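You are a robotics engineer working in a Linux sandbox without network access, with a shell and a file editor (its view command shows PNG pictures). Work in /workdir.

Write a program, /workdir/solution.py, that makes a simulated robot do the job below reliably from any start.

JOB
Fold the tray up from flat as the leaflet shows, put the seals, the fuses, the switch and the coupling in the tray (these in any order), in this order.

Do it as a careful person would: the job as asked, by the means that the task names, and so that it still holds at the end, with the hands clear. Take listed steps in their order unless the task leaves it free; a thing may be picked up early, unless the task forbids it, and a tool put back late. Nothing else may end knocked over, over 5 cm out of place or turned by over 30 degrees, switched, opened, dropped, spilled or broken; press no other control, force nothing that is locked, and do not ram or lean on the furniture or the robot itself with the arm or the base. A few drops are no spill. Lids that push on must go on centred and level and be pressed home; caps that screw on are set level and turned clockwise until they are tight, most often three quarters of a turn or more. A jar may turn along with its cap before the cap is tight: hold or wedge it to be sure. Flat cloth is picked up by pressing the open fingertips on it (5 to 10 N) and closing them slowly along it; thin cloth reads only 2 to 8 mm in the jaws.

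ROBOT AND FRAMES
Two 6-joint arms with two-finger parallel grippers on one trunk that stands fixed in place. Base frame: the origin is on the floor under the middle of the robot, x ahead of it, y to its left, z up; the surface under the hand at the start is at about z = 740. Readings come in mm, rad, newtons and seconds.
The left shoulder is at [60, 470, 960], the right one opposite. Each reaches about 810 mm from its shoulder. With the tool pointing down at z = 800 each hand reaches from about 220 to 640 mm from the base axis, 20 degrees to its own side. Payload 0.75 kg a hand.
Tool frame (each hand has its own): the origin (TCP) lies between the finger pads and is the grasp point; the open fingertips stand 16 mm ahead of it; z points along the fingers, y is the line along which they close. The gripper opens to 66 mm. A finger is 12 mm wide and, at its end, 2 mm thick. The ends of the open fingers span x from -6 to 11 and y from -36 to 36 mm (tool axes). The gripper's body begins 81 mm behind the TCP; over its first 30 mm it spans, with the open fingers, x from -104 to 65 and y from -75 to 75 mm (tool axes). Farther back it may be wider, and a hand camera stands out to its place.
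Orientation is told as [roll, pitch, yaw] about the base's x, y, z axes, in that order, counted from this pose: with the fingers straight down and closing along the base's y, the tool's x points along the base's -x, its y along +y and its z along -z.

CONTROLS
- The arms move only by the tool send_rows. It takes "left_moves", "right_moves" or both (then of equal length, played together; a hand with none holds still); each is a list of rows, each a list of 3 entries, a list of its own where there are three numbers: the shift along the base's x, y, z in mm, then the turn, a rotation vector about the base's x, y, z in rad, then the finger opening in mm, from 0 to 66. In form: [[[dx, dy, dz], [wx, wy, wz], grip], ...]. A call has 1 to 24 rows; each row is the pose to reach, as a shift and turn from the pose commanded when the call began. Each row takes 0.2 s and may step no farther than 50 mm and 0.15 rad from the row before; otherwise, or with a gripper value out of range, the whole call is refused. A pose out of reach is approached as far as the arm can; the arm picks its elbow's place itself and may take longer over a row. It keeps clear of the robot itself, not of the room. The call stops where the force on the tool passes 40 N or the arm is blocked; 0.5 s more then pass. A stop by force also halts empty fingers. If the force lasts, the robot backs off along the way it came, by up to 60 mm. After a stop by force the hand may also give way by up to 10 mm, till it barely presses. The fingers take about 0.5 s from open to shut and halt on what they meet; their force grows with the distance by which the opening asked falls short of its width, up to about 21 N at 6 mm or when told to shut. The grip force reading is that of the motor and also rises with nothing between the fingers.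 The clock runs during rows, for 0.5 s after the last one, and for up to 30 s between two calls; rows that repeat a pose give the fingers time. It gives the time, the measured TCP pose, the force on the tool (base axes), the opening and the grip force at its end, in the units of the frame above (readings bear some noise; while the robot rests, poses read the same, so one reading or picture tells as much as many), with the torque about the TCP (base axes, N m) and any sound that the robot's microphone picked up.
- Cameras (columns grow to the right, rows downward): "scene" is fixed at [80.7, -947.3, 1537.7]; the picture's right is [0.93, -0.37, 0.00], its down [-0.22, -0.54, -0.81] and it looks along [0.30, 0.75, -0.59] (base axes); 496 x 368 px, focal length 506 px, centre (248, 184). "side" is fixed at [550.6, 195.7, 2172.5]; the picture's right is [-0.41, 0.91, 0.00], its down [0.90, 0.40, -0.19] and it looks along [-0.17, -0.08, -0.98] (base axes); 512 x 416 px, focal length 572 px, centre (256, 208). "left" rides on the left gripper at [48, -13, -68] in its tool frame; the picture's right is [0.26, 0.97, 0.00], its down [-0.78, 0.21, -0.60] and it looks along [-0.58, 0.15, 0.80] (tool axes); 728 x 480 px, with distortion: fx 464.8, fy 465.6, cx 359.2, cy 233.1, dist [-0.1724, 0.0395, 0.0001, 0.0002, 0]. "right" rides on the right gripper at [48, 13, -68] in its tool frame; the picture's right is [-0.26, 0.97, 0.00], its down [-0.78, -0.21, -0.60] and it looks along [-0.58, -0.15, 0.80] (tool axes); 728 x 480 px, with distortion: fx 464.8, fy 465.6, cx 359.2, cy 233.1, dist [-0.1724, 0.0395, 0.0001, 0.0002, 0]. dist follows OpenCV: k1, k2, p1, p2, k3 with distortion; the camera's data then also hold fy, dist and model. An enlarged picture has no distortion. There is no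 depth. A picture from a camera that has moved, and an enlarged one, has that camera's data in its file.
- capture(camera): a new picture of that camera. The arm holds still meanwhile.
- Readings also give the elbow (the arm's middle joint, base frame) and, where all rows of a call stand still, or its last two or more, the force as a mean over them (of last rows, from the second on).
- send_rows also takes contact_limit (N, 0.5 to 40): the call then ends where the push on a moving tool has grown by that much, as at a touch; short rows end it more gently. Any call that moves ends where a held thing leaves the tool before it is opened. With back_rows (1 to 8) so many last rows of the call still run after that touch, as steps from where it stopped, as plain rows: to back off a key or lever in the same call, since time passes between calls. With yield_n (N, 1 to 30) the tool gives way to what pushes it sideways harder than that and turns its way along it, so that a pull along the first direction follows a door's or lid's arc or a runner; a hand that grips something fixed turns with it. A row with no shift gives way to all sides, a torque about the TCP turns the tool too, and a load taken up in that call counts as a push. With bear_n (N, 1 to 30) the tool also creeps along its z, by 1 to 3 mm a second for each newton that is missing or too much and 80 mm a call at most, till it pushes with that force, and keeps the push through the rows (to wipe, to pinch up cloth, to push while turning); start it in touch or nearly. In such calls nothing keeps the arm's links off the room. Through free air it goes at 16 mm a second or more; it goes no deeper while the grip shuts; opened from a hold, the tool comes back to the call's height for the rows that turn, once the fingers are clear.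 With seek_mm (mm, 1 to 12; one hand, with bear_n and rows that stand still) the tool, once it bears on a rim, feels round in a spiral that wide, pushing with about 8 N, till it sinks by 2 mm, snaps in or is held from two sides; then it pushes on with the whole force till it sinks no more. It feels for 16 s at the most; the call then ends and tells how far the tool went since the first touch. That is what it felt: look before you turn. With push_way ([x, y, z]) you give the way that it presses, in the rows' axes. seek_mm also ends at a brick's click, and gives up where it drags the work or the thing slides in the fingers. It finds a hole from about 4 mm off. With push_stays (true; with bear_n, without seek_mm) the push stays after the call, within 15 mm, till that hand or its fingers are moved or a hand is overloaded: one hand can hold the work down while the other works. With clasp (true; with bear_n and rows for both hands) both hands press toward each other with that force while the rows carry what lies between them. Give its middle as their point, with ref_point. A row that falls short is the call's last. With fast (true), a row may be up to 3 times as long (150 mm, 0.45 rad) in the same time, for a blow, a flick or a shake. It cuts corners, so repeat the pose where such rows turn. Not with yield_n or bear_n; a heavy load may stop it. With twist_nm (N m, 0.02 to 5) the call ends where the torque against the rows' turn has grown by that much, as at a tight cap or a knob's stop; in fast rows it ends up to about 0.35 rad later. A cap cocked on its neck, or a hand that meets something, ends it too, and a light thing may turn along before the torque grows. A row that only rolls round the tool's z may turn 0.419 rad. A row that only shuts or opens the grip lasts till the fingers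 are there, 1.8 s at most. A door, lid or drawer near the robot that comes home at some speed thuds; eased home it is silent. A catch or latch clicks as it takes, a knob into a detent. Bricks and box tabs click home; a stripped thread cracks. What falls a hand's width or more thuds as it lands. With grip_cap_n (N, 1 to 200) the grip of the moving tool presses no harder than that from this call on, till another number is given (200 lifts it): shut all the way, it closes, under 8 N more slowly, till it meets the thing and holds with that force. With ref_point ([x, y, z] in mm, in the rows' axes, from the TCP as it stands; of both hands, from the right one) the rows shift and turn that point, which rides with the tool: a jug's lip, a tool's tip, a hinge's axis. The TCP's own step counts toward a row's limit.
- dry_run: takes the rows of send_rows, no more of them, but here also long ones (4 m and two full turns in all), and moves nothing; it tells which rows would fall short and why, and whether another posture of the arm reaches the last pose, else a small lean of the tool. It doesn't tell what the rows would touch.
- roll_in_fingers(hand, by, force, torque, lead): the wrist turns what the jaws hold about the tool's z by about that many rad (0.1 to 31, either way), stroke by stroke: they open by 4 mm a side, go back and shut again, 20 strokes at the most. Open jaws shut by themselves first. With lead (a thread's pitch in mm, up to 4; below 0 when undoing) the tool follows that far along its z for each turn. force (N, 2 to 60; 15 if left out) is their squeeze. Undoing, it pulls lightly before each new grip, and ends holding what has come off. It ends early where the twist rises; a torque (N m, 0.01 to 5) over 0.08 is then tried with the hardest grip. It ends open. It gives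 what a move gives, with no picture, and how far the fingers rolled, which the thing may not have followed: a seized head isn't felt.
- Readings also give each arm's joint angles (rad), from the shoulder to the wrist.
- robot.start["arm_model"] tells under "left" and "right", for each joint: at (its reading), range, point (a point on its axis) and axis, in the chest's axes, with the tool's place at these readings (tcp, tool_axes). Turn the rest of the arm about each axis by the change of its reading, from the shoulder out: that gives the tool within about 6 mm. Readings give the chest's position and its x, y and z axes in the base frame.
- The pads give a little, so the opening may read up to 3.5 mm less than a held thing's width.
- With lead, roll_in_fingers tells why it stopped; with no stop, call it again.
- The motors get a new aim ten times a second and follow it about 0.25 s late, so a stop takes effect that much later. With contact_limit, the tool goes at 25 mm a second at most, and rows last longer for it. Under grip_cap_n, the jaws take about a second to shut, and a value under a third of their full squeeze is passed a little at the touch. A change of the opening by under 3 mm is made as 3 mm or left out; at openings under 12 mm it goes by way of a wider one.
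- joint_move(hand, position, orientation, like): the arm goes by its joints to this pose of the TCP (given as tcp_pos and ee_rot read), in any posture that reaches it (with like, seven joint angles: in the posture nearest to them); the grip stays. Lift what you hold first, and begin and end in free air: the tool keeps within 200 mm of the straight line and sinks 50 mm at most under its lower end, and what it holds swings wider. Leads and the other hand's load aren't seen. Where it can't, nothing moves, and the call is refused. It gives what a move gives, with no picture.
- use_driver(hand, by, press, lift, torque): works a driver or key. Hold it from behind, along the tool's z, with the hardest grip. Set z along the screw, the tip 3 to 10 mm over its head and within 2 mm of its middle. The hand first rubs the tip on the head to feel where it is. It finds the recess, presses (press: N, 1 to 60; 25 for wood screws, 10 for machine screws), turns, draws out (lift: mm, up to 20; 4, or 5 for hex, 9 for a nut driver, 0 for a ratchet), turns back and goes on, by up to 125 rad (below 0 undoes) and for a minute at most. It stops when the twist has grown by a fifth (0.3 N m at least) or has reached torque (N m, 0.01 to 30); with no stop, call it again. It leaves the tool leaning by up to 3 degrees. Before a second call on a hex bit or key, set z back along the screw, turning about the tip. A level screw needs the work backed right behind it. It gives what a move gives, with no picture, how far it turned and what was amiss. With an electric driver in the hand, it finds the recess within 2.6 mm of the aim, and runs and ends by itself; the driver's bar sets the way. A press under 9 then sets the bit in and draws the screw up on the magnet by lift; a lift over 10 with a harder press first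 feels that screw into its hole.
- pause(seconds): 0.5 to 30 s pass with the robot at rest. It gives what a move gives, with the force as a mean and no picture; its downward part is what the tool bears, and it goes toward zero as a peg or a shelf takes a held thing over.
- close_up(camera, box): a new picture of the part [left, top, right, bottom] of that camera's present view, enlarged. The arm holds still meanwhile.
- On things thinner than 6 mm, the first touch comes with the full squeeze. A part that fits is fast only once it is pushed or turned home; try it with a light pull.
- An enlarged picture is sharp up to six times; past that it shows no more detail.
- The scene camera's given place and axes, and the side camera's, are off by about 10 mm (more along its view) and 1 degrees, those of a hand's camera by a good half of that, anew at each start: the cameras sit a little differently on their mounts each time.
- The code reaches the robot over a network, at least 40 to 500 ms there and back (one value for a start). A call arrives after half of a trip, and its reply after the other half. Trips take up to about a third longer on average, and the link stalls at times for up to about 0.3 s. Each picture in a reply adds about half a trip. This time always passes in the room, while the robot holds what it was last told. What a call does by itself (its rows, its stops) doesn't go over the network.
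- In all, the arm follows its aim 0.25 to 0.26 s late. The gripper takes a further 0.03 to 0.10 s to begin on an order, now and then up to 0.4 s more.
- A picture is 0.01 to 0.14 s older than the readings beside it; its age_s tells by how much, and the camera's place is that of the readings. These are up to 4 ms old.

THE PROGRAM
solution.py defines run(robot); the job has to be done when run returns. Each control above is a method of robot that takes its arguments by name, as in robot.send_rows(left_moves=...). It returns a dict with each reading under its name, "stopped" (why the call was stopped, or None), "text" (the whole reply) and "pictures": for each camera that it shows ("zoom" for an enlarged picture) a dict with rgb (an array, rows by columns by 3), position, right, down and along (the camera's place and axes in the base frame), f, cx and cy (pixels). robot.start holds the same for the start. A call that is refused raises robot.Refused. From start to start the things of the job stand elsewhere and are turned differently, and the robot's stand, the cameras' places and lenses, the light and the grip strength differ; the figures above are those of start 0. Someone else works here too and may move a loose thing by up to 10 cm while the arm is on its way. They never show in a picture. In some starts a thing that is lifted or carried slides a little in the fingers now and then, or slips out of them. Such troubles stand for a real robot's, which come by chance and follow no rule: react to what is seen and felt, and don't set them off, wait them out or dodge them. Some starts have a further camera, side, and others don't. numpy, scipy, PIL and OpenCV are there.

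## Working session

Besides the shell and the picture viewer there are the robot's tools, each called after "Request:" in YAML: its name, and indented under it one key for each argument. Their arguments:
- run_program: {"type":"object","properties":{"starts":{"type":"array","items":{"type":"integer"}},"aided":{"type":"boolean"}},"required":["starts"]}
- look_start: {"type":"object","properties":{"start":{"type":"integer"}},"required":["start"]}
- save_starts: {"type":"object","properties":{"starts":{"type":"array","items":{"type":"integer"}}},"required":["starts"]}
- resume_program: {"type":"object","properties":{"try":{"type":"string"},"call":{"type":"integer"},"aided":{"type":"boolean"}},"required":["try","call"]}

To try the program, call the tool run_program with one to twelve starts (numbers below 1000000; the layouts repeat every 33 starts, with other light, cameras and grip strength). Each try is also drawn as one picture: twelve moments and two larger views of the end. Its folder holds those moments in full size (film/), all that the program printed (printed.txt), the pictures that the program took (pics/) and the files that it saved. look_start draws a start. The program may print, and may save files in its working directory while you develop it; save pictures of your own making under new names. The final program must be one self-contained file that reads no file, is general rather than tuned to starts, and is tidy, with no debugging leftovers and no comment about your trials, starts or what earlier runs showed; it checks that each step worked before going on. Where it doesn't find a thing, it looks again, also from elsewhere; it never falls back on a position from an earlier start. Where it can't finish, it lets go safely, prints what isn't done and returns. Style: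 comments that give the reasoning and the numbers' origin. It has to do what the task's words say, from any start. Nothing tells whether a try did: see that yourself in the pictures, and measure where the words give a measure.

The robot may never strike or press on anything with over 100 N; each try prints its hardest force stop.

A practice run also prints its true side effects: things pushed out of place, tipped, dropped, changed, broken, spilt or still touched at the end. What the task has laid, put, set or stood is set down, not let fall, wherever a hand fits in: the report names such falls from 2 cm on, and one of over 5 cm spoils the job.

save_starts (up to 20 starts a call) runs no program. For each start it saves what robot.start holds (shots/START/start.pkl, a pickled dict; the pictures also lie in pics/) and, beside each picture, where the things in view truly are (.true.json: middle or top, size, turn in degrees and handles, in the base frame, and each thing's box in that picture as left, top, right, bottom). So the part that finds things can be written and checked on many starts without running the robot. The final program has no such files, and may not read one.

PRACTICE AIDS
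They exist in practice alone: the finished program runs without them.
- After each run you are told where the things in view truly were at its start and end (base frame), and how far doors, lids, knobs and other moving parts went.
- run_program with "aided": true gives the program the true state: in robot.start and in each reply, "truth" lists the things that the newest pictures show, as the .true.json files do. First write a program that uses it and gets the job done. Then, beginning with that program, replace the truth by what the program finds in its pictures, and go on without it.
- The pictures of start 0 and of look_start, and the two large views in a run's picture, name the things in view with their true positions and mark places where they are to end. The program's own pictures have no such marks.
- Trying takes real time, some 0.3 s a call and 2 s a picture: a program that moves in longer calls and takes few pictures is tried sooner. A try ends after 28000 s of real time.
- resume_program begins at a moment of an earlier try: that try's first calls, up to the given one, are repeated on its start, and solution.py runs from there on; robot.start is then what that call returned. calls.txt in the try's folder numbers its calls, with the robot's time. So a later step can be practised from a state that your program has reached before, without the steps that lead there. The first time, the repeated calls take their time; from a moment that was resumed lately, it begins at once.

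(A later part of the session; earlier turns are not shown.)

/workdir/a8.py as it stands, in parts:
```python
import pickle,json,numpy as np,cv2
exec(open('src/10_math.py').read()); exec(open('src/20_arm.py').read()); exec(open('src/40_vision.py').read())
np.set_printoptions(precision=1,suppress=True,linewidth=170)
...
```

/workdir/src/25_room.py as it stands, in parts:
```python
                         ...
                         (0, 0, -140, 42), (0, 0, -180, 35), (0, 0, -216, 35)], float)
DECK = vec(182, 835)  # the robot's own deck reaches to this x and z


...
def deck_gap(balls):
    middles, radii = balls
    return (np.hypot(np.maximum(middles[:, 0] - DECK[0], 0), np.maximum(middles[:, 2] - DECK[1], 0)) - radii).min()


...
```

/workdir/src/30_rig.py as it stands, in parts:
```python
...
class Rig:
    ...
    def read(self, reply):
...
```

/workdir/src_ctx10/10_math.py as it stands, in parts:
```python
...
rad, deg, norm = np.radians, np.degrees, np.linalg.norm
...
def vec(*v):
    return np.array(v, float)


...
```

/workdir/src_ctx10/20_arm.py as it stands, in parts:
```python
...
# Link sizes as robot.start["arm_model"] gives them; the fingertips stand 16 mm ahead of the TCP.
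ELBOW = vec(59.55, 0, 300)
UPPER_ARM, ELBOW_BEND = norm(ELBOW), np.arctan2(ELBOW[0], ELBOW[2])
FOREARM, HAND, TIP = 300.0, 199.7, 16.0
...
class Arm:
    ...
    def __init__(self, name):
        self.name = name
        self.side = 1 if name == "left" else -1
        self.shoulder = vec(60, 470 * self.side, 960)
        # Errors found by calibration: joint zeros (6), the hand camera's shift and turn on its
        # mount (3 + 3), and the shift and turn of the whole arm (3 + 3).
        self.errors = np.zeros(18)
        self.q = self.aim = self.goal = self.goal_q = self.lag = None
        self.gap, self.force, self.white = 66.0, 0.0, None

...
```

```bash
cd /workdir && cp -r src src_ctx11 && python3 - <<'E'
import re
p='src/25_room.py'; s=open(p).read()
s=s.replace("""DECK = vec(182, 835)  # the robot's own deck reaches to this x and z
""","""DECK = vec(182, 835)      # the robot's own deck reaches to this x and z,
ARM_BASE = vec(100, 875)  # and the block under each shoulder to this radius and z
""")
s=s.replace("""    middles, radii = balls
    return (np.hypot(np.maximum(middles[:, 0] - DECK[0], 0), np.maximum(middles[:, 2] - DECK[1], 0)) - radii).min()
""","""    (x, y, z), radii = balls[0].T, balls[1]
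    beyond = np.c_[x, z] - DECK, np.c_[np.hypot(x - SHOULDER[0], abs(y) - SHOULDER[1]), z] - ARM_BASE
    return (norm(np.maximum(beyond, 0), axis=-1) - radii).min()
""")
open(p,'w').write(s)
p='src/20_arm.py'; s=open(p).read()
s=s.replace("ELBOW = vec(59.55, 0, 300)\n","SHOULDER, ELBOW = vec(60, 470, 960), vec(59.55, 0, 300)\n")
s=s.replace("self.shoulder = vec(60, 470 * self.side, 960)","self.shoulder = SHOULDER * (1, self.side, 1)")
open(p,'w').write(s)
E
sh b.sh; cat mock.py | head -80; nproc
```

```text
"""Kinematic stand-in, only to check reach and syntax of solution.py offline. usage: mock.py layout"""
import sys,os,runpy,pickle,base64,numpy as np,time
os.makedirs('/tmp/mk%s'%sys.argv[1],exist_ok=True); os.chdir('/tmp/mk%s'%sys.argv[1])
G=runpy.run_path('/workdir/solution.py'); g=G['run'].__globals__
from scipy.spatial.transform import Rotation as Rot
N=int(sys.argv[1]) if len(sys.argv)>1 else 28
T=pickle.load(open('/workdir/truth33.pkl','rb'))[N]
class M:
    class Refused(Exception): pass
    def __init__(s):
        s.st=pickle.load(open('/workdir/shots/%s/start.pkl'%N,'rb')); s.arms={h:g['Arm'](h) for h in('left','right')}; s.t=0; s.n=0
        s.P={h:(np.array(s.st[h+'_tcp_pos']),Rot.from_euler('xyz',s.st[h+'_ee_rot']).as_matrix()@g['FINGERS_DOWN']) for h in s.arms}; s.g={h:66 for h in s.arms}
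        if 'CK' in g:
            d=pickle.loads(base64.b64decode(g['CK'][0]))
            for h,a in zip(s.arms,d['arms']): s.P[h]=s.arms[h].forward(a['aim'])
        s.start=s.rep(); s.start['pictures']=s.st['pictures']; s.start['truth']=list(T.values())
    def rep(s):
        r=dict(stopped=None,text='heard: click',t=s.t,truth=[]); s.n+=1
        for h,(p,R) in s.P.items():
            q=s.arms[h].inverse(p,R)
            if JOB and JOB[0].rig.arms[h=='right'].goal_q is not None and h in s.moved: q=s.moved[h]; p,R=s.arms[h].forward(q)
            r.update({h+'_tcp_pos':p.tolist(),h+'_ee_rot':Rot.from_matrix(R@g['FINGERS_DOWN']).as_euler('xyz').tolist(),h+'_joint angles':np.insert(q,2,0).tolist(),h+'_finger_gap':s.g[h],h+'_finger_force':0,h+'_wrist_force':[0,0,0],h+'_torque':[0,0,0]})
        return r
    moved={}
    def send_rows(s,**k):
        fr=sys._getframe(3)
        for h in s.arms:
            rows=k.get(h+'_moves')
            if rows:
                pp,RR=np.zeros(3),np.eye(3)
                for d,w,gap in rows:
                    R=g['turn'](w)
                    assert np.linalg.norm(d-pp)<=50 and np.linalg.norm(g['rotvec'](R@RR.T))<=.15 and 0<=gap<=66,'row refused'
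                    pp,RR=np.array(d),R
                s.P[h]=(s.P[h][0]+pp,RR@s.P[h][1]); s.g[h]=58 if gap==0 else gap; n=len(rows)
                if 'batch' in fr.f_locals: s.moved[h]=[v[2] for a,v in fr.f_locals['batch'][-1].items() if a.name==h][0]
        s.t+=.2*n+.8; return s.rep()
    def joint_move(s,hand,position,orientation,like=None): s.moved.pop(hand,0); s.P[hand]=(np.array(position),Rot.from_euler('xyz',orientation).as_matrix()@g['FINGERS_DOWN']); return s.rep()
    def pause(s,seconds): return s.rep()
    def capture(s,camera): r=s.rep(); r['pictures']=s.st['pictures']; return r
    def close_up(s,camera,box): r=s.rep(); r['pictures']={'zoom':s.st['pictures'][camera]}; return r
g['MOCK']=True; g['came_along']=lambda *a:False; JOB=[]
def find(p,views,tray,within=0):
    if p.base is None: p.base=np.array([*T[p.name]['centre'][:2],740.]); p.yaw=np.radians(T[p.name]['yaw']); p.base-=14*(p.name=='switch')*g['rot_z'](p.yaw)[:,0]
    return True
g['Part'].find=find; g['Grip'].holds=g['Carry'].holds=lambda s:True
g['find_leaflet']=lambda v:pickle.load(open('/workdir/leaf33.pkl','rb'))[N]
g['slide_to_fit']=lambda *a:g['true_tray'](); g['card_share']=lambda *a:1; g['track0']=lambda v,gs:(gs[0],1)
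class S:
    miss=0
    def __init__(s,v,t): s.view=v; s.place=t.local(v.place)
g['Sighting']=S; g['calibrate']=lambda a,s,t:(t,np.zeros(1)); g['keep']=lambda *a,**k:0
FR=305 if N in(8,13,14,16) else 200
g['find_bench']=lambda v:(FR,np.array([(x,y,740.) for x in range(FR+75,540,15) for y in range(-510,511,15)]))
_i=g['Job'].__init__
def init(s,r): _i(s,r); JOB.append(s)
g['Job'].__init__=init
m=M(); G['run'](m); print(open('log.txt').read() if len(sys.argv)<3 else ''.join(l for l in open('log.txt') if 'PRINT' in l or 'pull' in l or 'FAIL' in l or ' move ' in l and '743' not in l),end=''); print(N,'mock ok: calls',m.n,'t %.0f'%m.t)
2
```

```bash
cd /workdir && (timeout 500 python3 mock.py 1 q & timeout 500 python3 mock.py 17 q; wait; timeout 300 python3 mock.py 26 q) 2>&1 | cut -c1-200; cat e.py
```

```text
40 move coupling [505. -98. 740.] -> [ 530. -225.  740.]
1 mock ok: calls 440 t 993
40 move switch [382. 261. 740.] -> [275. 375. 740.]
52 move seals [294. 100. 740.] -> [485. 390. 740.]
17 mock ok: calls 452 t 1020
39 move switch [305. 260. 740.] -> [275. 375. 740.]
51 move coupling [ 499. -200.  740.] -> [ 530. -255.  740.]
   pull r [ 231. -321.  740.] to [ 276. -321.  740.] z [-0.3 -0.3 -0.9]
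26 mock ok: calls 457 t 1023

import builtins
def print(*a,**k): builtins.print(*a,**k) if k else say("PRINT",*a)
def fr(f): return (f.numbers,f.folds)
def unfr(t): return Frame(*t[0],t[1])
class Stop(Exception): pass
J=[]
def aided(): return 'tray' in TRUTH and J[0].gauge is not None
def gauged():
    t=true_tray(); a,b=J[0].gauge; R=rot_z(a[2]-b[2]); p=vec(*a[:2],0)+R@(t.origin*(1,1,0)-vec(*b[:2],0))
    return true_folds(Frame(p[0],p[1],t.yaw+a[2]-b[2]))
def diff(t,true):
    d=t.numbers-true.numbers
    return 'err %.1f %.1f %.1f '%(d[0],d[1],deg(d[2]))+' '.join('%s true %.0f'%(short(n),deg(true.folds[n])) for n in t.folds if abs(t.folds[n]-true.folds[n])>rad(7))
track0,calibrate0,do0,gh0,ch0=track,calibrate,Step.do,Grip.holds,Carry.holds
def track(views,guesses):
    t,share=track0(views,guesses); true=gauged() if aided() else None; b=guesses[-1]
    keep('look%d'%J[0].rig.robot.n,views,before=fr(b),after=fr(guesses[0]),true=true and fr(true),step='x',got=fr(t))
    say('    %.0f %.0f %.0f'%(*t.numbers[:2],deg(t.yaw)),' '.join('%s=%.0f'%(short(n),deg(a)) for n,a in t.folds.items() if abs(a-b.folds[n])>rad(4)),'| %.2f'%share,diff(t,true) if true and (norm(t.origin-true.origin)>2 or max(abs(t.folds[n]-true.folds[n]) for n in t.folds)>rad(7)) else ''); return t,share
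def calibrate(arms,sightings,tray):
    r=calibrate0(arms,sightings,tray); keep('cal%d'%J[0].rig.robot.n,[x.view for x in sightings]); say('cal',len(sightings),'worst %.2f %.1f'%(max(x.miss for x in sightings),r[1].max()),'err %.1f'%max(abs(a.errors/ERROR_SIZES).max() for a in arms))
    if 'tray' in TRUTH: J[0].gauge=r[0].numbers,true_tray().numbers; say('  gauge',r[0].numbers-true_tray().numbers)
    return r
def do(step,rig): say('%d'%rig.robot.n,step.name,step.strokes[0].arm.name[0],'%.0f'%step.score); do0(step,rig)
Step.do=do
def logged(f):
    def g(s):
        r=f(s)
        if not r: say('   no hold at call',J[0].rig.robot.n,'gap',s.arm.gap)
        return r
    return g
Grip.holds,Carry.holds=logged(gh0),logged(ch0)
ca0,ar0=came_along,EarGrip.arrive
def came_along(before,now,point):
    spots = BENCH_MAP[norm(BENCH_MAP - point, axis=-1) < 55]
    was = before.sample(before.votes(before.card), before.pixels(spots))
    say('    along %.2f stayed %.2f'%tuple(was @ now.sample(now.votes(now.card), view.pixels(spots))/(was@was) for view in (before, now))); return ca0(before,now,point)
def arrive(s,rig):
    z=s.pose.point[2]; ar0(s,rig); say('    touch %.1f, at %.1f'%(s.pose.point[2]-z,s.arm.where(s.pose.at)[2]-s.pose.point[2]))
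EarGrip.arrive=arrive
pw0=Pull.work
def pull(s,rig): say('   pull',s.arm.name[0],s.part.base.round(),'to',s.spot.round(),'z',s.start.R[:,2]); pw0(s,rig)
Pull.work=pull
class Dev(Job):
    UNTIL=None; gauge=None
    def survey(s):
        if 'CK' in globals(): return s.restore(min((pickle.loads(base64.b64decode(c)) for c in CK),key=lambda d:sum(norm(a.q-x['goal_q']) for a,x in zip(s.rig.arms,d['arms']))+1e-3*abs(d.get('t',0)-s.rig.robot.start['t'])))
        Job.survey(s); L=s.rig.room.leaflet
        say('blank',state(s.tray),'leaflet',L[0][:2],'%.0f'%deg(np.arctan2(L[1][0,0],-L[1][1,0])),'spots',len(s.bench),'front',s.rig.room.front,'place %.0f'%s.place.origin[0])
        for p in s.parts:
            if p.base is None or p.name in TRUTH and norm(p.base[:2]-TRUTH[p.name]['centre'][:2])>18+10*(p.name=='switch'): say('  BAD',p.name,p.base)
    def overview(s,again=False):
        v=Job.overview(s,again); keep('survey%d'%s.rig.robot.n,v); say('   overview',again); return v
    def fold_further(s): s.begin(); Job.fold_further(s)
    def pack(s,p): s.begin(); Job.pack(s,p)
    def begin(s):
        r=s.rig; n=r.robot.n
        if s.UNTIL is not None:
            s.UNTIL-=1
            if s.UNTIL<0: raise Stop
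        d=dict(n=n,t=r.robot.t,arms=[dict(errors=a.errors,white=a.white,aim=a.aim,goal_q=a.goal_q,lag=a.lag,goal=vars(a.goal)) for a in r.arms],tray=fr(s.tray),place=fr(s.place),bench=s.bench,leaflet=r.room.leaflet,front=r.room.front,
               parts=[vars(p) for p in s.parts],packed=[p.name for p in s.packed],gauge=s.gauge,truth=dict(TRUTH),clicked=s.clicked,pressed=s.pressed)
        pickle.dump(d,open('ck%d.pk'%n,'wb'))
    def restore(s,d):
        r=s.rig; r.robot.n=d['n']
        for a,x in zip(r.arms,d['arms']):
            vars(a).update(x); a.goal=Pose((0,0,0),np.eye(3)); vars(a.goal).update(x['goal'])
        s.tray,s.place,s.bench,r.room.leaflet,s.gauge=unfr(d['tray']),unfr(d['place']),d['bench'],d['leaflet'],d['gauge']; TRUTH.update(d['truth']); r.room.front=d.get('front',0)
        s.clicked={e:bool(c) for e,c in d['clicked'].items()}; s.pressed=d.get('pressed') or {e:int(s.tray.shut(e)) for e in SIGNS}
        for p,x in zip(s.parts,d['parts']): vars(p).update(x)
        s.packed=[p for p in s.parts if p.name in d['packed']]; s.note_room()
    def move_part(s,part,*a):
        n,b=s.rig.robot.n,part.base
        try: Job.move_part(s,part,*a)
        finally: say('%d move'%n,part.name,b.round(),'->',part.base.round())
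run0=run
def run(robot):
    global Job0
    job=Dev(Counter(robot,0)); J.append(job); t0=time.time()
    if 'setup' in globals(): setup(job)
    try: job.do()
    except Failed as e: say('FAILED',e)
    except Stop: pass
    say('undone',job.undone(),'calls',job.rig.robot.n,'t %.0f real %.0f'%(job.rig.robot.t,time.time()-t0))
```

Request:
run_program:
  starts: [86,87,88,89,91,92,93,94,95,96,97,98]
  aided: true

```text
start 86: the program ran to its end; ended at 1293 s after 572 calls; force stops 0; side effects: none; picture: runs/080_start86/film.png
truly, at the start (base frame, mm): tray middle [378.0, -35.0, 741.0], turned -125.0 degrees; seals middle [376.0, 270.0, 751.0], turned -26.0 degrees; tray inside top [381.0, -38.0, 743.0], turned -125.0 degrees; fuses middle [510.0, -322.0, 750.0], turned -165.0 degrees; switch middle [509.0, 271.0, 752.0], turned 18.0 degrees; coupling middle [301.0, -320.0, 755.0], turned 30.0 degrees; tray left front ear middle [380.0, 127.0, 741.0], turned to 0.0 degrees (shut 90.0, open 0.0); tray right outer wall middle [300.0, -146.0, 741.0], turned to 0.0 degrees (shut 90.0, open 0.0); tray front wall middle [302.0, 18.0, 741.0], turned to 0.0 degrees (shut 90.0, open 0.0); tray right wall top middle [283.0, -170.0, 741.0], turned to 0.0 degrees (shut 90.0, open 0.0); tray right back ear middle [376.0, -198.0, 741.0], turned to 0.0 degrees (shut 90.0, open 0.0); tray right inner wall middle [266.0, -194.0, 741.0], turned to 0.0 degrees (shut 90.0, open 0.0); tray left outer wall middle [456.0, 75.0, 741.0], turned to 0.0 degrees (shut 90.0, open 0.0); tray left wall top middle [473.0, 99.0, 741.0], turned to 0.0 degrees (shut 90.0, open 0.0); tray right front ear middle [225.0, -92.0, 741.0], turned to 0.0 degrees (shut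 90.0, open 0.0); tray left inner wall middle [490.0, 124.0, 741.0], turned to 0.0 degrees (shut 90.0, open 0.0)
truly, at the end (base frame, mm): tray middle [390.0, 11.0, 741.0], turned -86.0 degrees; seals middle [388.0, 60.0, 754.0], turned 4.0 degrees; tray inside top [394.0, 12.0, 743.0], turned -86.0 degrees; fuses middle [419.0, -39.0, 753.0], turned -175.0 degrees; switch middle [405.0, 5.0, 755.0], turned 5.0 degrees; coupling middle [364.0, -45.0, 758.0], turned 34.0 degrees; tray left wall top middle [382.0, 116.0, 795.0], turned to 88.4 degrees (shut 90.0, open 0.0); tray left front ear middle [345.0, 113.0, 767.0], turned to 89.6 degrees (shut 90.0, open 0.0); tray left outer wall middle [381.0, 120.0, 768.0], turned to 89.5 degrees (shut 90.0, open 0.0); tray left inner wall middle [382.0, 113.0, 769.0], turned to 90.8 degrees (shut 90.0, open 0.0); tray right wall top middle [398.0, -94.0, 794.0], turned to 90.8 degrees (shut 90.0, open 0.0); tray right front ear middle [361.0, -96.0, 767.0], turned to 89.6 degrees (shut 90.0, open 0.0); tray left back ear middle [419.0, 119.0, 767.0], turned to 89.6 degrees (shut 90.0, open 0.0); tray right outer wall middle [398.0, -97.0, 768.0], turned to 89.5 degrees (shut 90.0, open 0.0); tray right inner wall middle [397.0, -90.0, 768.0], turned to 88.4 degrees (shut 90.0, open 0.0); tray right back ear middle [435.0, -91.0, 767.0], turned to 89.6 degrees (shut 90.0, open 0.0)
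truly, parts that move: tray left front ear turns from 90 (shut) to 0 (open) degrees: 0 at the start, -68.6 to 162.4 on the way, 89.6 at the end; tray right outer wall turns from 90 (shut) to 0 (open) degrees: 0 at the start, 0 to 90.5 on the way, 89.5 at the end; tray front wall turns from 90 (shut) to 0 (open) degrees: 0 at the start, -0.2 to 158.8 on the way, 90.1 at the end; tray right wall top turns from 90 (shut) to 0 (open) degrees: 0 at the start, 0 to 90.8 on the way, 90.8 at the end; tray right back ear turns from 90 (shut) to 0 (open) degrees: 0 at the start, -64.1 to 159.3 on the way, 89.6 at the end; tray right inner wall turns from 90 (shut) to 0 (open) degrees: 0 at the start, 0 to 108.5 on the way, 88.4 at the end; tray left outer wall turns from 90 (shut) to 0 (open) degrees: 0 at the start, -0.6 to 90.5 on the way, 89.5 at the end; tray left wall top turns from 90 (shut) to 0 (open) degrees: 0 at the start, 0 to 89.5 on the way, 88.4 at the end

start 87: the program ran to its end; ended at 1317 s after 535 calls; force stops 1, the hardest at 40 N; side effects: none; picture: runs/080_start87/film.png
truly, at the start (base frame, mm): tray middle [401.0, -96.0, 741.0], turned 59.0 degrees; seals middle [445.0, 341.0, 751.0], turned -16.0 degrees; tray inside top [398.0, -94.0, 743.0], turned 59.0 degrees; fuses middle [375.0, -440.0, 750.0], turned 96.0 degrees; switch middle [411.0, 252.0, 752.0], turned -47.0 degrees; coupling middle [557.0, -106.0, 755.0], turned -150.0 degrees; tray right back ear middle [392.0, 66.0, 741.0], turned to 0.0 degrees (shut 90.0, open 0.0); tray left outer wall middle [332.0, -212.0, 741.0], turned to 0.0 degrees (shut 90.0, open 0.0); tray left wall top middle [317.0, -238.0, 741.0], turned to 0.0 degrees (shut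 90.0, open 0.0); tray left front ear middle [411.0, -259.0, 741.0], turned to 0.0 degrees (shut 90.0, open 0.0); tray left inner wall middle [302.0, -263.0, 741.0], turned to 0.0 degrees (shut 90.0, open 0.0); tray left back ear middle [254.0, -165.0, 741.0], turned to 0.0 degrees (shut 90.0, open 0.0); tray back wall middle [321.0, -49.0, 741.0], turned to 0.0 degrees (shut 90.0, open 0.0); tray right outer wall middle [471.0, 19.0, 741.0], turned to 0.0 degrees (shut 90.0, open 0.0); tray right wall top middle [486.0, 45.0, 741.0], turned to 0.0 degrees (shut 90.0, open 0.0); tray right inner wall middle [501.0, 70.0, 741.0], turned to 0.0 degrees (shut 90.0, open 0.0)
truly, at the end (base frame, mm): tray middle [382.0, -1.0, 741.0], turned 90.0 degrees; seals middle [385.0, 44.0, 754.0], turned 0.0 degrees; tray inside top [378.0, -1.0, 743.0], turned 90.0 degrees; fuses middle [405.0, -54.0, 753.0], turned -180.0 degrees; switch middle [398.0, -7.0, 755.0], turned 0.0 degrees; coupling middle [353.0, -57.0, 758.0], turned 166.0 degrees; tray right wall top middle [381.0, 104.0, 795.0], turned to 88.2 degrees (shut 90.0, open 0.0); tray left wall top middle [382.0, -106.0, 795.0], turned to 89.8 degrees (shut 90.0, open 0.0); tray left back ear middle [346.0, -106.0, 767.0], turned to 89.6 degrees (shut 90.0, open 0.0); tray right back ear middle [344.0, 104.0, 767.0], turned to 89.6 degrees (shut 90.0, open 0.0); tray right outer wall middle [381.0, 107.0, 768.0], turned to 89.5 degrees (shut 90.0, open 0.0); tray left outer wall middle [382.0, -110.0, 768.0], turned to 89.5 degrees (shut 90.0, open 0.0); tray right inner wall middle [381.0, 100.0, 769.0], turned to 91.1 degrees (shut 90.0, open 0.0); tray left inner wall middle [382.0, -102.0, 768.0], turned to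 89.4 degrees (shut 90.0, open 0.0); tray right front ear middle [418.0, 104.0, 767.0], turned to 89.6 degrees (shut 90.0, open 0.0); tray left front ear middle [420.0, -106.0, 767.0], turned to 89.6 degrees (shut 90.0, open 0.0)
truly, parts that move: tray right back ear turns from 90 (shut) to 0 (open) degrees: 0 at the start, -33.6 to 162.1 on the way, 89.6 at the end; tray left outer wall turns from 90 (shut) to 0 (open) degrees: 0 at the start, 0 to 90.5 on the way, 89.5 at the end; tray left wall top turns from 90 (shut) to 0 (open) degrees: 0 at the start, 0 to 90.2 on the way, 89.8 at the end; tray left front ear turns from 90 (shut) to 0 (open) degrees: 0 at the start, -67.8 to 160.8 on the way, 89.6 at the end; tray left inner wall turns from 90 (shut) to 0 (open) degrees: 0 at the start, 0 to 109.6 on the way, 89.4 at the end; tray left back ear turns from 90 (shut) to 0 (open) degrees: 0 at the start, -33.6 to 160.7 on the way, 89.6 at the end; tray back wall turns from 90 (shut) to 0 (open) degrees: 0 at the start, 0 to 149.1 on the way, 90.3 at the end; tray right outer wall turns from 90 (shut) to 0 (open) degrees: 0 at the start, 0 to 90.5 on the way, 89.5 at the end

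start 88: the program ran to its end; ended at 1334 s after 533 calls; force stops 0; side effects: none; picture: runs/080_start88/film.png
truly, at the start (base frame, mm): tray middle [473.0, 38.0, 741.0], turned -86.0 degrees; seals middle [316.0, 250.0, 751.0], turned -49.0 degrees; tray inside top [477.0, 38.0, 743.0], turned -86.0 degrees; fuses middle [444.0, -245.0, 750.0], turned -130.0 degrees; switch middle [500.0, 326.0, 752.0], turned 60.0 degrees; coupling middle [532.0, -247.0, 755.0], turned -116.0 degrees; tray right front ear middle [391.0, -103.0, 741.0], turned to 0.0 degrees (shut 90.0, open 0.0); tray front wall middle [380.0, 31.0, 741.0], turned to 0.0 degrees (shut 90.0, open 0.0); tray right outer wall middle [482.0, -97.0, 741.0], turned to 0.0 degrees (shut 90.0, open 0.0); tray left front ear middle [371.0, 165.0, 741.0], turned to 0.0 degrees (shut 90.0, open 0.0); tray right wall top middle [485.0, -127.0, 741.0], turned to 0.0 degrees (shut 90.0, open 0.0); tray right inner wall middle [487.0, -156.0, 741.0], turned to 0.0 degrees (shut 90.0, open 0.0); tray left outer wall middle [463.0, 172.0, 741.0], turned to 0.0 degrees (shut 90.0, open 0.0); tray left wall top middle [460.0, 202.0, 741.0], turned to 0.0 degrees (shut 90.0, open 0.0); tray left inner wall middle [458.0, 231.0, 741.0], turned to 0.0 degrees (shut 90.0, open 0.0); tray right back ear middle [574.0, -90.0, 741.0], turned to 0.0 degrees (shut 90.0, open 0.0)
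truly, at the end (base frame, mm): tray middle [388.0, -2.0, 741.0], turned -90.0 degrees; seals middle [388.0, 43.0, 754.0], turned -1.0 degrees; tray inside top [392.0, -2.0, 743.0], turned -90.0 degrees; fuses middle [412.0, -58.0, 753.0], turned 180.0 degrees; switch middle [405.0, -8.0, 755.0], turned 0.0 degrees; coupling middle [358.0, -57.0, 758.0], turned -116.0 degrees; tray left wall top middle [388.0, 104.0, 795.0], turned to 90.2 degrees (shut 90.0, open 0.0); tray left front ear middle [351.0, 104.0, 767.0], turned to 89.6 degrees (shut 90.0, open 0.0); tray right wall top middle [388.0, -107.0, 795.0], turned to 90.1 degrees (shut 90.0, open 0.0); tray left outer wall middle [388.0, 107.0, 768.0], turned to 89.5 degrees (shut 90.0, open 0.0); tray right front ear middle [350.0, -107.0, 767.0], turned to 89.6 degrees (shut 90.0, open 0.0); tray left inner wall middle [388.0, 100.0, 768.0], turned to 89.0 degrees (shut 90.0, open 0.0); tray right outer wall middle [388.0, -110.0, 768.0], turned to 89.5 degrees (shut 90.0, open 0.0); tray right inner wall middle [388.0, -103.0, 768.0], turned to 89.1 degrees (shut 90.0, open 0.0); tray left back ear middle [426.0, 103.0, 767.0], turned to 89.6 degrees (shut 90.0, open 0.0); tray right back ear middle [425.0, -107.0, 767.0], turned to 89.6 degrees (shut 90.0, open 0.0)
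truly, parts that move: tray right front ear turns from 90 (shut) to 0 (open) degrees: 0 at the start, -54.9 to 162.1 on the way, 89.6 at the end; tray front wall turns from 90 (shut) to 0 (open) degrees: 0 at the start, -1 to 154.4 on the way, 89.4 at the end; tray right outer wall turns from 90 (shut) to 0 (open) degrees: 0 at the start, 0 to 90.5 on the way, 89.5 at the end; tray left front ear turns from 90 (shut) to 0 (open) degrees: 0 at the start, -54.9 to 161.1 on the way, 89.6 at the end; tray right wall top turns from 90 (shut) to 0 (open) degrees: 0 at the start, 0 to 90.4 on the way, 90.1 at the end; tray right inner wall turns from 90 (shut) to 0 (open) degrees: 0 at the start, 0 to 109.2 on the way, 89.1 at the end; tray left outer wall turns from 90 (shut) to 0 (open) degrees: 0 at the start, 0 to 90.5 on the way, 89.5 at the end; tray left wall top turns from 90 (shut) to 0 (open) degrees: 0 at the start, 0 to 90.2 on the way, 90.2 at the end

start 89: the program ran to its end; ended at 1174 s after 523 calls; force stops 0; side effects: none; picture: runs/080_start89/film.png
truly, at the start (base frame, mm): tray middle [406.0, -23.0, 741.0], turned 118.0 degrees; seals middle [401.0, 344.0, 751.0], turned -40.0 degrees; tray inside top [402.0, -25.0, 743.0], turned 118.0 degrees; fuses middle [312.0, -364.0, 750.0], turned -116.0 degrees; switch middle [596.0, 109.0, 752.0], turned 161.0 degrees; coupling middle [623.0, -299.0, 755.0], turned 77.0 degrees; tray right outer wall middle [341.0, 96.0, 741.0], turned to 0.0 degrees (shut 90.0, open 0.0); tray right wall top middle [327.0, 122.0, 741.0], turned to 0.0 degrees (shut 90.0, open 0.0); tray right inner wall middle [313.0, 148.0, 741.0], turned to 0.0 degrees (shut 90.0, open 0.0); tray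 right front ear middle [422.0, 139.0, 741.0], turned to 0.0 degrees (shut 90.0, open 0.0); tray right back ear middle [261.0, 52.0, 741.0], turned to 0.0 degrees (shut 90.0, open 0.0); tray front wall middle [488.0, 21.0, 741.0], turned to 0.0 degrees (shut 90.0, open 0.0); tray back wall middle [324.0, -67.0, 741.0], turned to 0.0 degrees (shut 90.0, open 0.0); tray left back ear middle [389.0, -185.0, 741.0], turned to 0.0 degrees (shut 90.0, open 0.0); tray left outer wall middle [470.0, -142.0, 741.0], turned to 0.0 degrees (shut 90.0, open 0.0); tray left wall top middle [484.0, -168.0, 741.0], turned to 0.0 degrees (shut 90.0, open 0.0)
truly, at the end (base frame, mm): tray middle [377.0, 5.0, 741.0], turned 89.0 degrees; seals middle [383.0, 53.0, 754.0], turned -1.0 degrees; tray inside top [373.0, 5.0, 743.0], turned 89.0 degrees; fuses middle [399.0, -49.0, 753.0], turned 179.0 degrees; switch middle [363.0, -1.0, 755.0], turned 178.0 degrees; coupling middle [350.0, -51.0, 758.0], turned 78.0 degrees; tray right wall top middle [379.0, 111.0, 795.0], turned to 89.0 degrees (shut 90.0, open 0.0); tray right back ear middle [342.0, 111.0, 767.0], turned to 89.6 degrees (shut 90.0, open 0.0); tray right outer wall middle [379.0, 114.0, 768.0], turned to 89.5 degrees (shut 90.0, open 0.0); tray left wall top middle [376.0, -100.0, 795.0], turned to 89.0 degrees (shut 90.0, open 0.0); tray right inner wall middle [379.0, 107.0, 769.0], turned to 90.2 degrees (shut 90.0, open 0.0); tray left back ear middle [339.0, -99.0, 767.0], turned to 89.6 degrees (shut 90.0, open 0.0); tray left outer wall middle [376.0, -103.0, 768.0], turned to 89.5 degrees (shut 90.0, open 0.0); tray left inner wall middle [376.0, -96.0, 769.0], turned to 90.3 degrees (shut 90.0, open 0.0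); tray left front ear middle [413.0, -100.0, 767.0], turned to 89.6 degrees (shut 90.0, open 0.0); tray back wall middle [311.0, 7.0, 768.0], turned to 89.9 degrees (shut 90.0, open 0.0)
truly, parts that move: tray right outer wall turns from 90 (shut) to 0 (open) degrees: 0 at the start, 0 to 90.5 on the way, 89.5 at the end; tray right wall top turns from 90 (shut) to 0 (open) degrees: 0 at the start, 0 to 89.8 on the way, 89 at the end; tray right inner wall turns from 90 (shut) to 0 (open) degrees: 0 at the start, 0 to 111.4 on the way, 90.2 at the end; tray right front ear turns from 90 (shut) to 0 (open) degrees: 0 at the start, -63.9 to 160.8 on the way, 89.6 at the end; tray right back ear turns from 90 (shut) to 0 (open) degrees: 0 at the start, -51.9 to 163.5 on the way, 89.6 at the end; tray front wall turns from 90 (shut) to 0 (open) degrees: 0 at the start, 0 to 158.2 on the way, 89.3 at the end; tray back wall turns from 90 (shut) to 0 (open) degrees: 0 at the start, -1.2 to 153.7 on the way, 89.9 at the end; tray left back ear turns from 90 (shut) to 0 (open) degrees: 0 at the start, -51.9 to 161.5 on the way, 89.6 at the end

start 91: the program ran to its end; ended at 1453 s after 669 calls; force stops 0; side effects: none; picture: runs/080_start91/film.png
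truly, at the start (base frame, mm): tray middle [398.0, 55.0, 741.0], turned -106.0 degrees; seals middle [264.0, 330.0, 751.0], turned -76.0 degrees; tray inside top [402.0, 53.0, 743.0], turned -106.0 degrees; fuses middle [340.0, -246.0, 750.0], turned -32.0 degrees; switch middle [429.0, 322.0, 752.0], turned 118.0 degrees; coupling middle [473.0, -167.0, 755.0], turned -84.0 degrees; tray right wall top middle [351.0, -104.0, 741.0], turned to 0.0 degrees (shut 90.0, open 0.0); tray right inner wall middle [343.0, -132.0, 741.0], turned to 0.0 degrees (shut 90.0, open 0.0); tray right outer wall middle [360.0, -75.0, 741.0], turned to 0.0 degrees (shut 90.0, open 0.0); tray right front ear middle [272.0, -49.0, 741.0], turned to 0.0 degrees (shut 90.0, open 0.0); tray right back ear middle [448.0, -100.0, 741.0], turned to 0.0 degrees (shut 90.0, open 0.0); tray front wall middle [308.0, 81.0, 741.0], turned to 0.0 degrees (shut 90.0, open 0.0); tray left inner wall middle [453.0, 241.0, 741.0], turned to 0.0 degrees (shut 90.0, open 0.0); tray left wall top middle [444.0, 213.0, 741.0], turned to 0.0 degrees (shut 90.0, open 0.0); tray left front ear middle [348.0, 210.0, 741.0], turned to 0.0 degrees (shut 90.0, open 0.0); tray left outer wall middle [436.0, 184.0, 741.0], turned to 0.0 degrees (shut 90.0, open 0.0)
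truly, at the end (base frame, mm): tray middle [390.0, 4.0, 741.0], turned -89.0 degrees; seals middle [389.0, 50.0, 754.0], turned -179.0 degrees; tray inside top [394.0, 4.0, 743.0], turned -89.0 degrees; fuses middle [413.0, -49.0, 753.0], turned 1.0 degrees; switch middle [376.0, -2.0, 755.0], turned 179.0 degrees; coupling middle [361.0, -52.0, 758.0], turned -82.0 degrees; tray left wall top middle [388.0, 109.0, 795.0], turned to 90.0 degrees (shut 90.0, open 0.0); tray left front ear middle [351.0, 108.0, 767.0], turned to 89.6 degrees (shut 90.0, open 0.0); tray right wall top middle [392.0, -101.0, 794.0], turned to 90.7 degrees (shut 90.0, open 0.0); tray left outer wall middle [388.0, 113.0, 768.0], turned to 89.5 degrees (shut 90.0, open 0.0); tray right front ear middle [355.0, -102.0, 767.0], turned to 89.6 degrees (shut 90.0, open 0.0); tray left inner wall middle [388.0, 105.0, 768.0], turned to 89.3 degrees (shut 90.0, open 0.0); tray right outer wall middle [393.0, -104.0, 768.0], turned to 89.5 degrees (shut 90.0, open 0.0); tray right inner wall middle [392.0, -97.0, 768.0], turned to 88.5 degrees (shut 90.0, open 0.0); tray left back ear middle [425.0, 110.0, 767.0], turned to 89.6 degrees (shut 90.0, open 0.0); tray right back ear middle [430.0, -100.0, 767.0], turned to 89.6 degrees (shut 90.0, open 0.0)
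truly, parts that move: tray right wall top turns from 90 (shut) to 0 (open) degrees: 0 at the start, 0 to 90.7 on the way, 90.7 at the end; tray right inner wall turns from 90 (shut) to 0 (open) degrees: 0 at the start, 0 to 108.9 on the way, 88.5 at the end; tray right outer wall turns from 90 (shut) to 0 (open) degrees: 0 at the start, -0.5 to 90.5 on the way, 89.5 at the end; tray right front ear turns from 90 (shut) to 0 (open) degrees: 0 at the start, -66.8 to 162.5 on the way, 89.6 at the end; tray right back ear turns from 90 (shut) to 0 (open) degrees: 0 at the start, -64.5 to 160.5 on the way, 89.6 at the end; tray front wall turns from 90 (shut) to 0 (open) degrees: 0 at the start, -0.4 to 158.1 on the way, 89.8 at the end; tray left inner wall turns from 90 (shut) to 0 (open) degrees: 0 at the start, 0 to 109.7 on the way, 89.3 at the end; tray left wall top turns from 90 (shut) to 0 (open) degrees: 0 at the start, 0 to 90.2 on the way, 90 at the end

start 92: the program ran to its end; ended at 1266 s after 543 calls; force stops 0; side effects: none; picture: runs/080_start92/film.png
truly, at the start (base frame, mm): tray middle [431.0, 26.0, 741.0], turned -96.0 degrees; seals middle [423.0, 348.0, 751.0], turned -168.0 degrees; tray inside top [435.0, 26.0, 743.0], turned -96.0 degrees; fuses middle [231.0, -322.0, 750.0], turned 67.0 degrees; switch middle [309.0, 247.0, 752.0], turned -72.0 degrees; coupling middle [499.0, -200.0, 755.0], turned -30.0 degrees; tray right front ear middle [327.0, -99.0, 741.0], turned to 0.0 degrees (shut 90.0, open 0.0); tray right outer wall middle [418.0, -108.0, 741.0], turned to 0.0 degrees (shut 90.0, open 0.0); tray right wall top middle [415.0, -138.0, 741.0], turned to 0.0 degrees (shut 90.0, open 0.0);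 tray right inner wall middle [412.0, -167.0, 741.0], turned to 0.0 degrees (shut 90.0, open 0.0); tray front wall middle [338.0, 35.0, 741.0], turned to 0.0 degrees (shut 90.0, open 0.0); tray right back ear middle [509.0, -117.0, 741.0], turned to 0.0 degrees (shut 90.0, open 0.0); tray left front ear middle [353.0, 169.0, 741.0], turned to 0.0 degrees (shut 90.0, open 0.0); tray back wall middle [524.0, 17.0, 741.0], turned to 0.0 degrees (shut 90.0, open 0.0); tray left outer wall middle [444.0, 161.0, 741.0], turned to 0.0 degrees (shut 90.0, open 0.0); tray left wall top middle [447.0, 190.0, 741.0], turned to 0.0 degrees (shut 90.0, open 0.0)
truly, at the end (base frame, mm): tray middle [396.0, 1.0, 741.0], turned -88.0 degrees; seals middle [398.0, 48.0, 754.0], turned -178.0 degrees; tray inside top [400.0, 1.0, 743.0], turned -88.0 degrees; fuses middle [421.0, -52.0, 753.0], turned 2.0 degrees; switch middle [412.0, -5.0, 755.0], turned 2.0 degrees; coupling middle [371.0, -56.0, 758.0], turned -29.0 degrees; tray left wall top middle [393.0, 106.0, 795.0], turned to 88.8 degrees (shut 90.0, open 0.0); tray left front ear middle [356.0, 105.0, 767.0], turned to 89.6 degrees (shut 90.0, open 0.0); tray right wall top middle [399.0, -104.0, 794.0], turned to 90.7 degrees (shut 90.0, open 0.0); tray left outer wall middle [393.0, 110.0, 768.0], turned to 89.5 degrees (shut 90.0, open 0.0); tray right front ear middle [362.0, -105.0, 767.0], turned to 89.6 degrees (shut 90.0, open 0.0); tray left inner wall middle [393.0, 103.0, 769.0], turned to 90.5 degrees (shut 90.0, open 0.0); tray right outer wall middle [399.0, -107.0, 768.0], turned to 89.5 degrees (shut 90.0, open 0.0); tray right inner wall middle [399.0, -100.0, 768.0], turned to 88.5 degrees (shut 90.0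, open 0.0); tray left back ear middle [430.0, 107.0, 767.0], turned to 89.6 degrees (shut 90.0, open 0.0); tray right back ear middle [436.0, -103.0, 767.0], turned to 89.6 degrees (shut 90.0, open 0.0)
truly, parts that move: tray right front ear turns from 90 (shut) to 0 (open) degrees: 0 at the start, -70 to 160.6 on the way, 89.6 at the end; tray right outer wall turns from 90 (shut) to 0 (open) degrees: 0 at the start, 0 to 90.5 on the way, 89.5 at the end; tray right wall top turns from 90 (shut) to 0 (open) degrees: 0 at the start, 0 to 90.7 on the way, 90.7 at the end; tray right inner wall turns from 90 (shut) to 0 (open) degrees: 0 at the start, 0 to 109.3 on the way, 88.5 at the end; tray front wall turns from 90 (shut) to 0 (open) degrees: 0 at the start, -0.3 to 158.7 on the way, 90.4 at the end; tray right back ear turns from 90 (shut) to 0 (open) degrees: 0 at the start, -64.7 to 161.2 on the way, 89.6 at the end; tray left front ear turns from 90 (shut) to 0 (open) degrees: 0 at the start, -69.5 to 161.3 on the way, 89.6 at the end; tray back wall turns from 90 (shut) to 0 (open) degrees: 0 at the start, 0 to 157.2 on the way, 89.4 at the end

start 93: the program ran to its end; ended at 1230 s after 516 calls; force stops 0; side effects: none; picture: runs/080_start93/film.png
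truly, at the start (base frame, mm): tray middle [374.0, -93.0, 741.0], turned -72.0 degrees; seals middle [400.0, 212.0, 751.0], turned 117.0 degrees; tray inside top [378.0, -92.0, 743.0], turned -72.0 degrees; fuses middle [523.0, -390.0, 750.0], turned -135.0 degrees; switch middle [543.0, 74.0, 752.0], turned -80.0 degrees; coupling middle [328.0, -324.0, 755.0], turned 129.0 degrees; tray left wall top middle [323.0, 63.0, 741.0], turned to 0.0 degrees (shut 90.0, open 0.0); tray left inner wall middle [314.0, 91.0, 741.0], turned to 0.0 degrees (shut 90.0, open 0.0); tray left outer wall middle [332.0, 35.0, 741.0], turned to 0.0 degrees (shut 90.0, open 0.0); tray left back ear middle [419.0, 63.0, 741.0], turned to 0.0 degrees (shut 90.0, open 0.0); tray left front ear middle [245.0, 6.0, 741.0], turned to 0.0 degrees (shut 90.0, open 0.0); tray right inner wall middle [434.0, -278.0, 741.0], turned to 0.0 degrees (shut 90.0, open 0.0); tray right wall top middle [425.0, -250.0, 741.0], turned to 0.0 degrees (shut 90.0, open 0.0); tray right front ear middle [328.0, -250.0, 741.0], turned to 0.0 degrees (shut 90.0, open 0.0); tray right outer wall middle [416.0, -222.0, 741.0], turned to 0.0 degrees (shut 90.0, open 0.0); tray back wall middle [462.0, -64.0, 741.0], turned to 0.0 degrees (shut 90.0, open 0.0)
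truly, at the end (base frame, mm): tray middle [378.0, -5.0, 741.0], turned -90.0 degrees; seals middle [379.0, 41.0, 754.0], turned -179.0 degrees; tray inside top [382.0, -5.0, 743.0], turned -90.0 degrees; fuses middle [403.0, -59.0, 753.0], turned -179.0 degrees; switch middle [392.0, -12.0, 755.0], turned 1.0 degrees; coupling middle [347.0, -59.0, 758.0], turned 125.0 degrees; tray right wall top middle [378.0, -110.0, 795.0], turned to 89.3 degrees (shut 90.0, open 0.0); tray left wall top middle [377.0, 100.0, 795.0], turned to 89.4 degrees (shut 90.0, open 0.0); tray right front ear middle [342.0, -111.0, 767.0], turned to 89.6 degrees (shut 90.0, open 0.0); tray right outer wall middle [379.0, -114.0, 768.0], turned to 89.5 degrees (shut 90.0, open 0.0); tray left front ear middle [340.0, 100.0, 767.0], turned to 89.6 degrees (shut 90.0, open 0.0); tray right inner wall middle [378.0, -107.0, 769.0], turned to 89.9 degrees (shut 90.0, open 0.0); tray left outer wall middle [377.0, 103.0, 768.0], turned to 89.5 degrees (shut 90.0, open 0.0); tray left inner wall middle [377.0, 96.0, 769.0], turned to 89.8 degrees (shut 90.0, open 0.0); tray right back ear middle [416.0, -110.0, 767.0], turned to 89.6 degrees (shut 90.0, open 0.0); tray left back ear middle [414.0, 100.0, 767.0], turned to 89.6 degrees (shut 90.0, open 0.0)
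truly, parts that move: tray left wall top turns from 90 (shut) to 0 (open) degrees: 0 at the start, 0 to 89.4 on the way, 89.4 at the end; tray left inner wall turns from 90 (shut) to 0 (open) degrees: 0 at the start, 0 to 109 on the way, 89.8 at the end; tray left outer wall turns from 90 (shut) to 0 (open) degrees: 0 at the start, 0 to 90.5 on the way, 89.5 at the end; tray left back ear turns from 90 (shut) to 0 (open) degrees: 0 at the start, -72.1 to 159.6 on the way, 89.6 at the end; tray left front ear turns from 90 (shut) to 0 (open) degrees: 0 at the start, -68.6 to 161.3 on the way, 89.6 at the end; tray right inner wall turns from 90 (shut) to 0 (open) degrees: 0 at the start, 0 to 109.8 on the way, 89.9 at the end; tray right wall top turns from 90 (shut) to 0 (open) degrees: 0 at the start, 0 to 90.5 on the way, 89.3 at the end; tray right front ear turns from 90 (shut) to 0 (open) degrees: 0 at the start, -68.6 to 162.3 on the way, 89.6 at the end

start 94: the program ran to its end; ended at 1209 s after 527 calls; force stops 0; side effects: none; picture: runs/080_start94/film.png
truly, at the start (base frame, mm): tray middle [336.0, 2.0, 741.0], turned -93.0 degrees; seals middle [235.0, 368.0, 751.0], turned 68.0 degrees; tray inside top [340.0, 1.0, 743.0], turned -93.0 degrees; fuses middle [249.0, -272.0, 750.0], turned 147.0 degrees; switch middle [467.0, 201.0, 752.0], turned -29.0 degrees; coupling middle [213.0, -202.0, 755.0], turned -114.0 degrees; tray right outer wall middle [328.0, -133.0, 741.0], turned to 0.0 degrees (shut 90.0, open 0.0); tray right wall top middle [326.0, -163.0, 741.0], turned to 0.0 degrees (shut 90.0, open 0.0); tray right back ear middle [420.0, -138.0, 741.0], turned to 0.0 degrees (shut 90.0, open 0.0); tray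 right inner wall middle [325.0, -192.0, 741.0], turned to 0.0 degrees (shut 90.0, open 0.0); tray right front ear middle [237.0, -127.0, 741.0], turned to 0.0 degrees (shut 90.0, open 0.0); tray back wall middle [429.0, -4.0, 741.0], turned to 0.0 degrees (shut 90.0, open 0.0); tray front wall middle [243.0, 7.0, 741.0], turned to 0.0 degrees (shut 90.0, open 0.0); leaflet middle [611.0, -91.0, 873.0], turned -104.0 degrees; tray left outer wall middle [344.0, 136.0, 741.0], turned to 0.0 degrees (shut 90.0, open 0.0); tray left wall top middle [345.0, 166.0, 741.0], turned to 0.0 degrees (shut 90.0, open 0.0)
truly, at the end (base frame, mm): tray middle [367.0, 13.0, 741.0], turned -91.0 degrees; seals middle [369.0, 59.0, 754.0], turned -1.0 degrees; tray inside top [371.0, 13.0, 743.0], turned -91.0 degrees; fuses middle [390.0, -41.0, 753.0], turned 180.0 degrees; switch middle [384.0, 7.0, 755.0], turned -1.0 degrees; coupling middle [337.0, -42.0, 758.0], turned -115.0 degrees; tray left wall top middle [368.0, 118.0, 795.0], turned to 89.3 degrees (shut 90.0, open 0.0); tray left front ear middle [331.0, 119.0, 767.0], turned to 89.6 degrees (shut 90.0, open 0.0); tray left outer wall middle [368.0, 122.0, 768.0], turned to 89.5 degrees (shut 90.0, open 0.0); tray right wall top middle [366.0, -92.0, 794.0], turned to 91.4 degrees (shut 90.0, open 0.0); tray left inner wall middle [368.0, 115.0, 769.0], turned to 90.0 degrees (shut 90.0, open 0.0); tray right front ear middle [329.0, -92.0, 767.0], turned to 89.6 degrees (shut 90.0, open 0.0); tray right outer wall middle [366.0, -95.0, 768.0], turned to 89.5 degrees (shut 90.0, open 0.0); tray left back ear middle [405.0, 118.0, 767.0], turned to 89.6 degrees (shut 90.0, open 0.0); tray right inner wall middle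 [366.0, -88.0, 768.0], turned to 87.8 degrees (shut 90.0, open 0.0); tray right back ear middle [403.0, -92.0, 767.0], turned to 89.6 degrees (shut 90.0, open 0.0)
truly, parts that move: tray right outer wall turns from 90 (shut) to 0 (open) degrees: 0 at the start, 0 to 90.5 on the way, 89.5 at the end; tray right wall top turns from 90 (shut) to 0 (open) degrees: 0 at the start, 0 to 91.4 on the way, 91.4 at the end; tray right back ear turns from 90 (shut) to 0 (open) degrees: 0 at the start, -75.4 to 160.7 on the way, 89.6 at the end; tray right inner wall turns from 90 (shut) to 0 (open) degrees: 0 at the start, 0 to 109.3 on the way, 87.8 at the end; tray right front ear turns from 90 (shut) to 0 (open) degrees: 0 at the start, -60.7 to 162.2 on the way, 89.6 at the end; tray back wall turns from 90 (shut) to 0 (open) degrees: 0 at the start, -0.4 to 160.2 on the way, 89.3 at the end; tray front wall turns from 90 (shut) to 0 (open) degrees: 0 at the start, 0 to 156.2 on the way, 89.9 at the end; tray left outer wall turns from 90 (shut) to 0 (open) degrees: 0 at the start, 0 to 90.5 on the way, 89.5 at the end

start 95: the program ran to its end; ended at 1293 s after 555 calls; force stops 0; side effects: none; picture: runs/080_start95/film.png
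truly, at the start (base frame, mm): tray middle [284.0, 45.0, 741.0], turned -104.0 degrees; seals middle [366.0, 378.0, 751.0], turned -111.0 degrees; tray inside top [288.0, 44.0, 743.0], turned -104.0 degrees; fuses middle [292.0, -281.0, 750.0], turned -49.0 degrees; switch middle [218.0, 285.0, 752.0], turned 158.0 degrees; coupling middle [498.0, -45.0, 755.0], turned -127.0 degrees; tray right outer wall middle [250.0, -86.0, 741.0], turned to 0.0 degrees (shut 90.0, open 0.0); tray right back ear middle [339.0, -109.0, 741.0], turned to 0.0 degrees (shut 90.0, open 0.0); tray right wall top middle [243.0, -115.0, 741.0], turned to 0.0 degrees (shut 90.0, open 0.0); tray back wall middle [374.0, 21.0, 741.0], turned to 0.0 degrees (shut 90.0, open 0.0); tray right inner wall middle [235.0, -143.0, 741.0], turned to 0.0 degrees (shut 90.0, open 0.0); tray right front ear middle [161.0, -63.0, 741.0], turned to 0.0 degrees (shut 90.0, open 0.0); tray left inner wall middle [332.0, 233.0, 741.0], turned to 0.0 degrees (shut 90.0, open 0.0); tray front wall middle [194.0, 68.0, 741.0], turned to 0.0 degrees (shut 90.0, open 0.0); tray left wall top middle [325.0, 204.0, 741.0], turned to 0.0 degrees (shut 90.0, open 0.0); tray left back ear middle [406.0, 152.0, 741.0], turned to 0.0 degrees (shut 90.0, open 0.0)
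truly, at the end (base frame, mm): tray middle [383.0, 13.0, 741.0], turned -91.0 degrees; seals middle [388.0, 60.0, 754.0], turned 179.0 degrees; tray inside top [387.0, 13.0, 743.0], turned -91.0 degrees; fuses middle [406.0, -42.0, 753.0], turned 0.0 degrees; switch middle [368.0, 5.0, 755.0], turned 177.0 degrees; coupling middle [355.0, -41.0, 758.0], turned -172.0 degrees; tray left wall top middle [384.0, 118.0, 795.0], turned to 90.0 degrees (shut 90.0, open 0.0); tray left front ear middle [347.0, 118.0, 767.0], turned to 89.6 degrees (shut 90.0, open 0.0); tray left outer wall middle [384.0, 121.0, 768.0], turned to 89.5 degrees (shut 90.0, open 0.0); tray left inner wall middle [384.0, 114.0, 768.0], turned to 89.2 degrees (shut 90.0, open 0.0); tray right wall top middle [382.0, -92.0, 794.0], turned to 91.6 degrees (shut 90.0, open 0.0); tray right front ear middle [345.0, -92.0, 767.0], turned to 89.6 degrees (shut 90.0, open 0.0); tray right outer wall middle [382.0, -96.0, 768.0], turned to 89.5 degrees (shut 90.0, open 0.0); tray left back ear middle [421.0, 118.0, 766.0], turned to 89.6 degrees (shut 90.0, open 0.0); tray right inner wall middle [382.0, -88.0, 768.0], turned to 87.7 degrees (shut 90.0, open 0.0); tray right back ear middle [419.0, -93.0, 766.0], turned to 89.6 degrees (shut 90.0, open 0.0)
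truly, parts that move: tray right outer wall turns from 90 (shut) to 0 (open) degrees: 0 at the start, -0.1 to 90.5 on the way, 89.5 at the end; tray right back ear turns from 90 (shut) to 0 (open) degrees: 0 at the start, -58.4 to 161.7 on the way, 89.6 at the end; tray right wall top turns from 90 (shut) to 0 (open) degrees: 0 at the start, 0 to 91.6 on the way, 91.6 at the end; tray back wall turns from 90 (shut) to 0 (open) degrees: 0 at the start, -0.4 to 154.6 on the way, 90.6 at the end; tray right inner wall turns from 90 (shut) to 0 (open) degrees: 0 at the start, 0 to 109.2 on the way, 87.7 at the end; tray right front ear turns from 90 (shut) to 0 (open) degrees: 0 at the start, -67.8 to 160.5 on the way, 89.6 at the end; tray left inner wall turns from 90 (shut) to 0 (open) degrees: 0 at the start, 0 to 109.5 on the way, 89.2 at the end; tray front wall turns from 90 (shut) to 0 (open) degrees: 0 at the start, 0 to 158.3 on the way, 90 at the end

start 96: the program ran to its end; ended at 1293 s after 540 calls; force stops 0; side effects: none; picture: runs/080_start96/film.png
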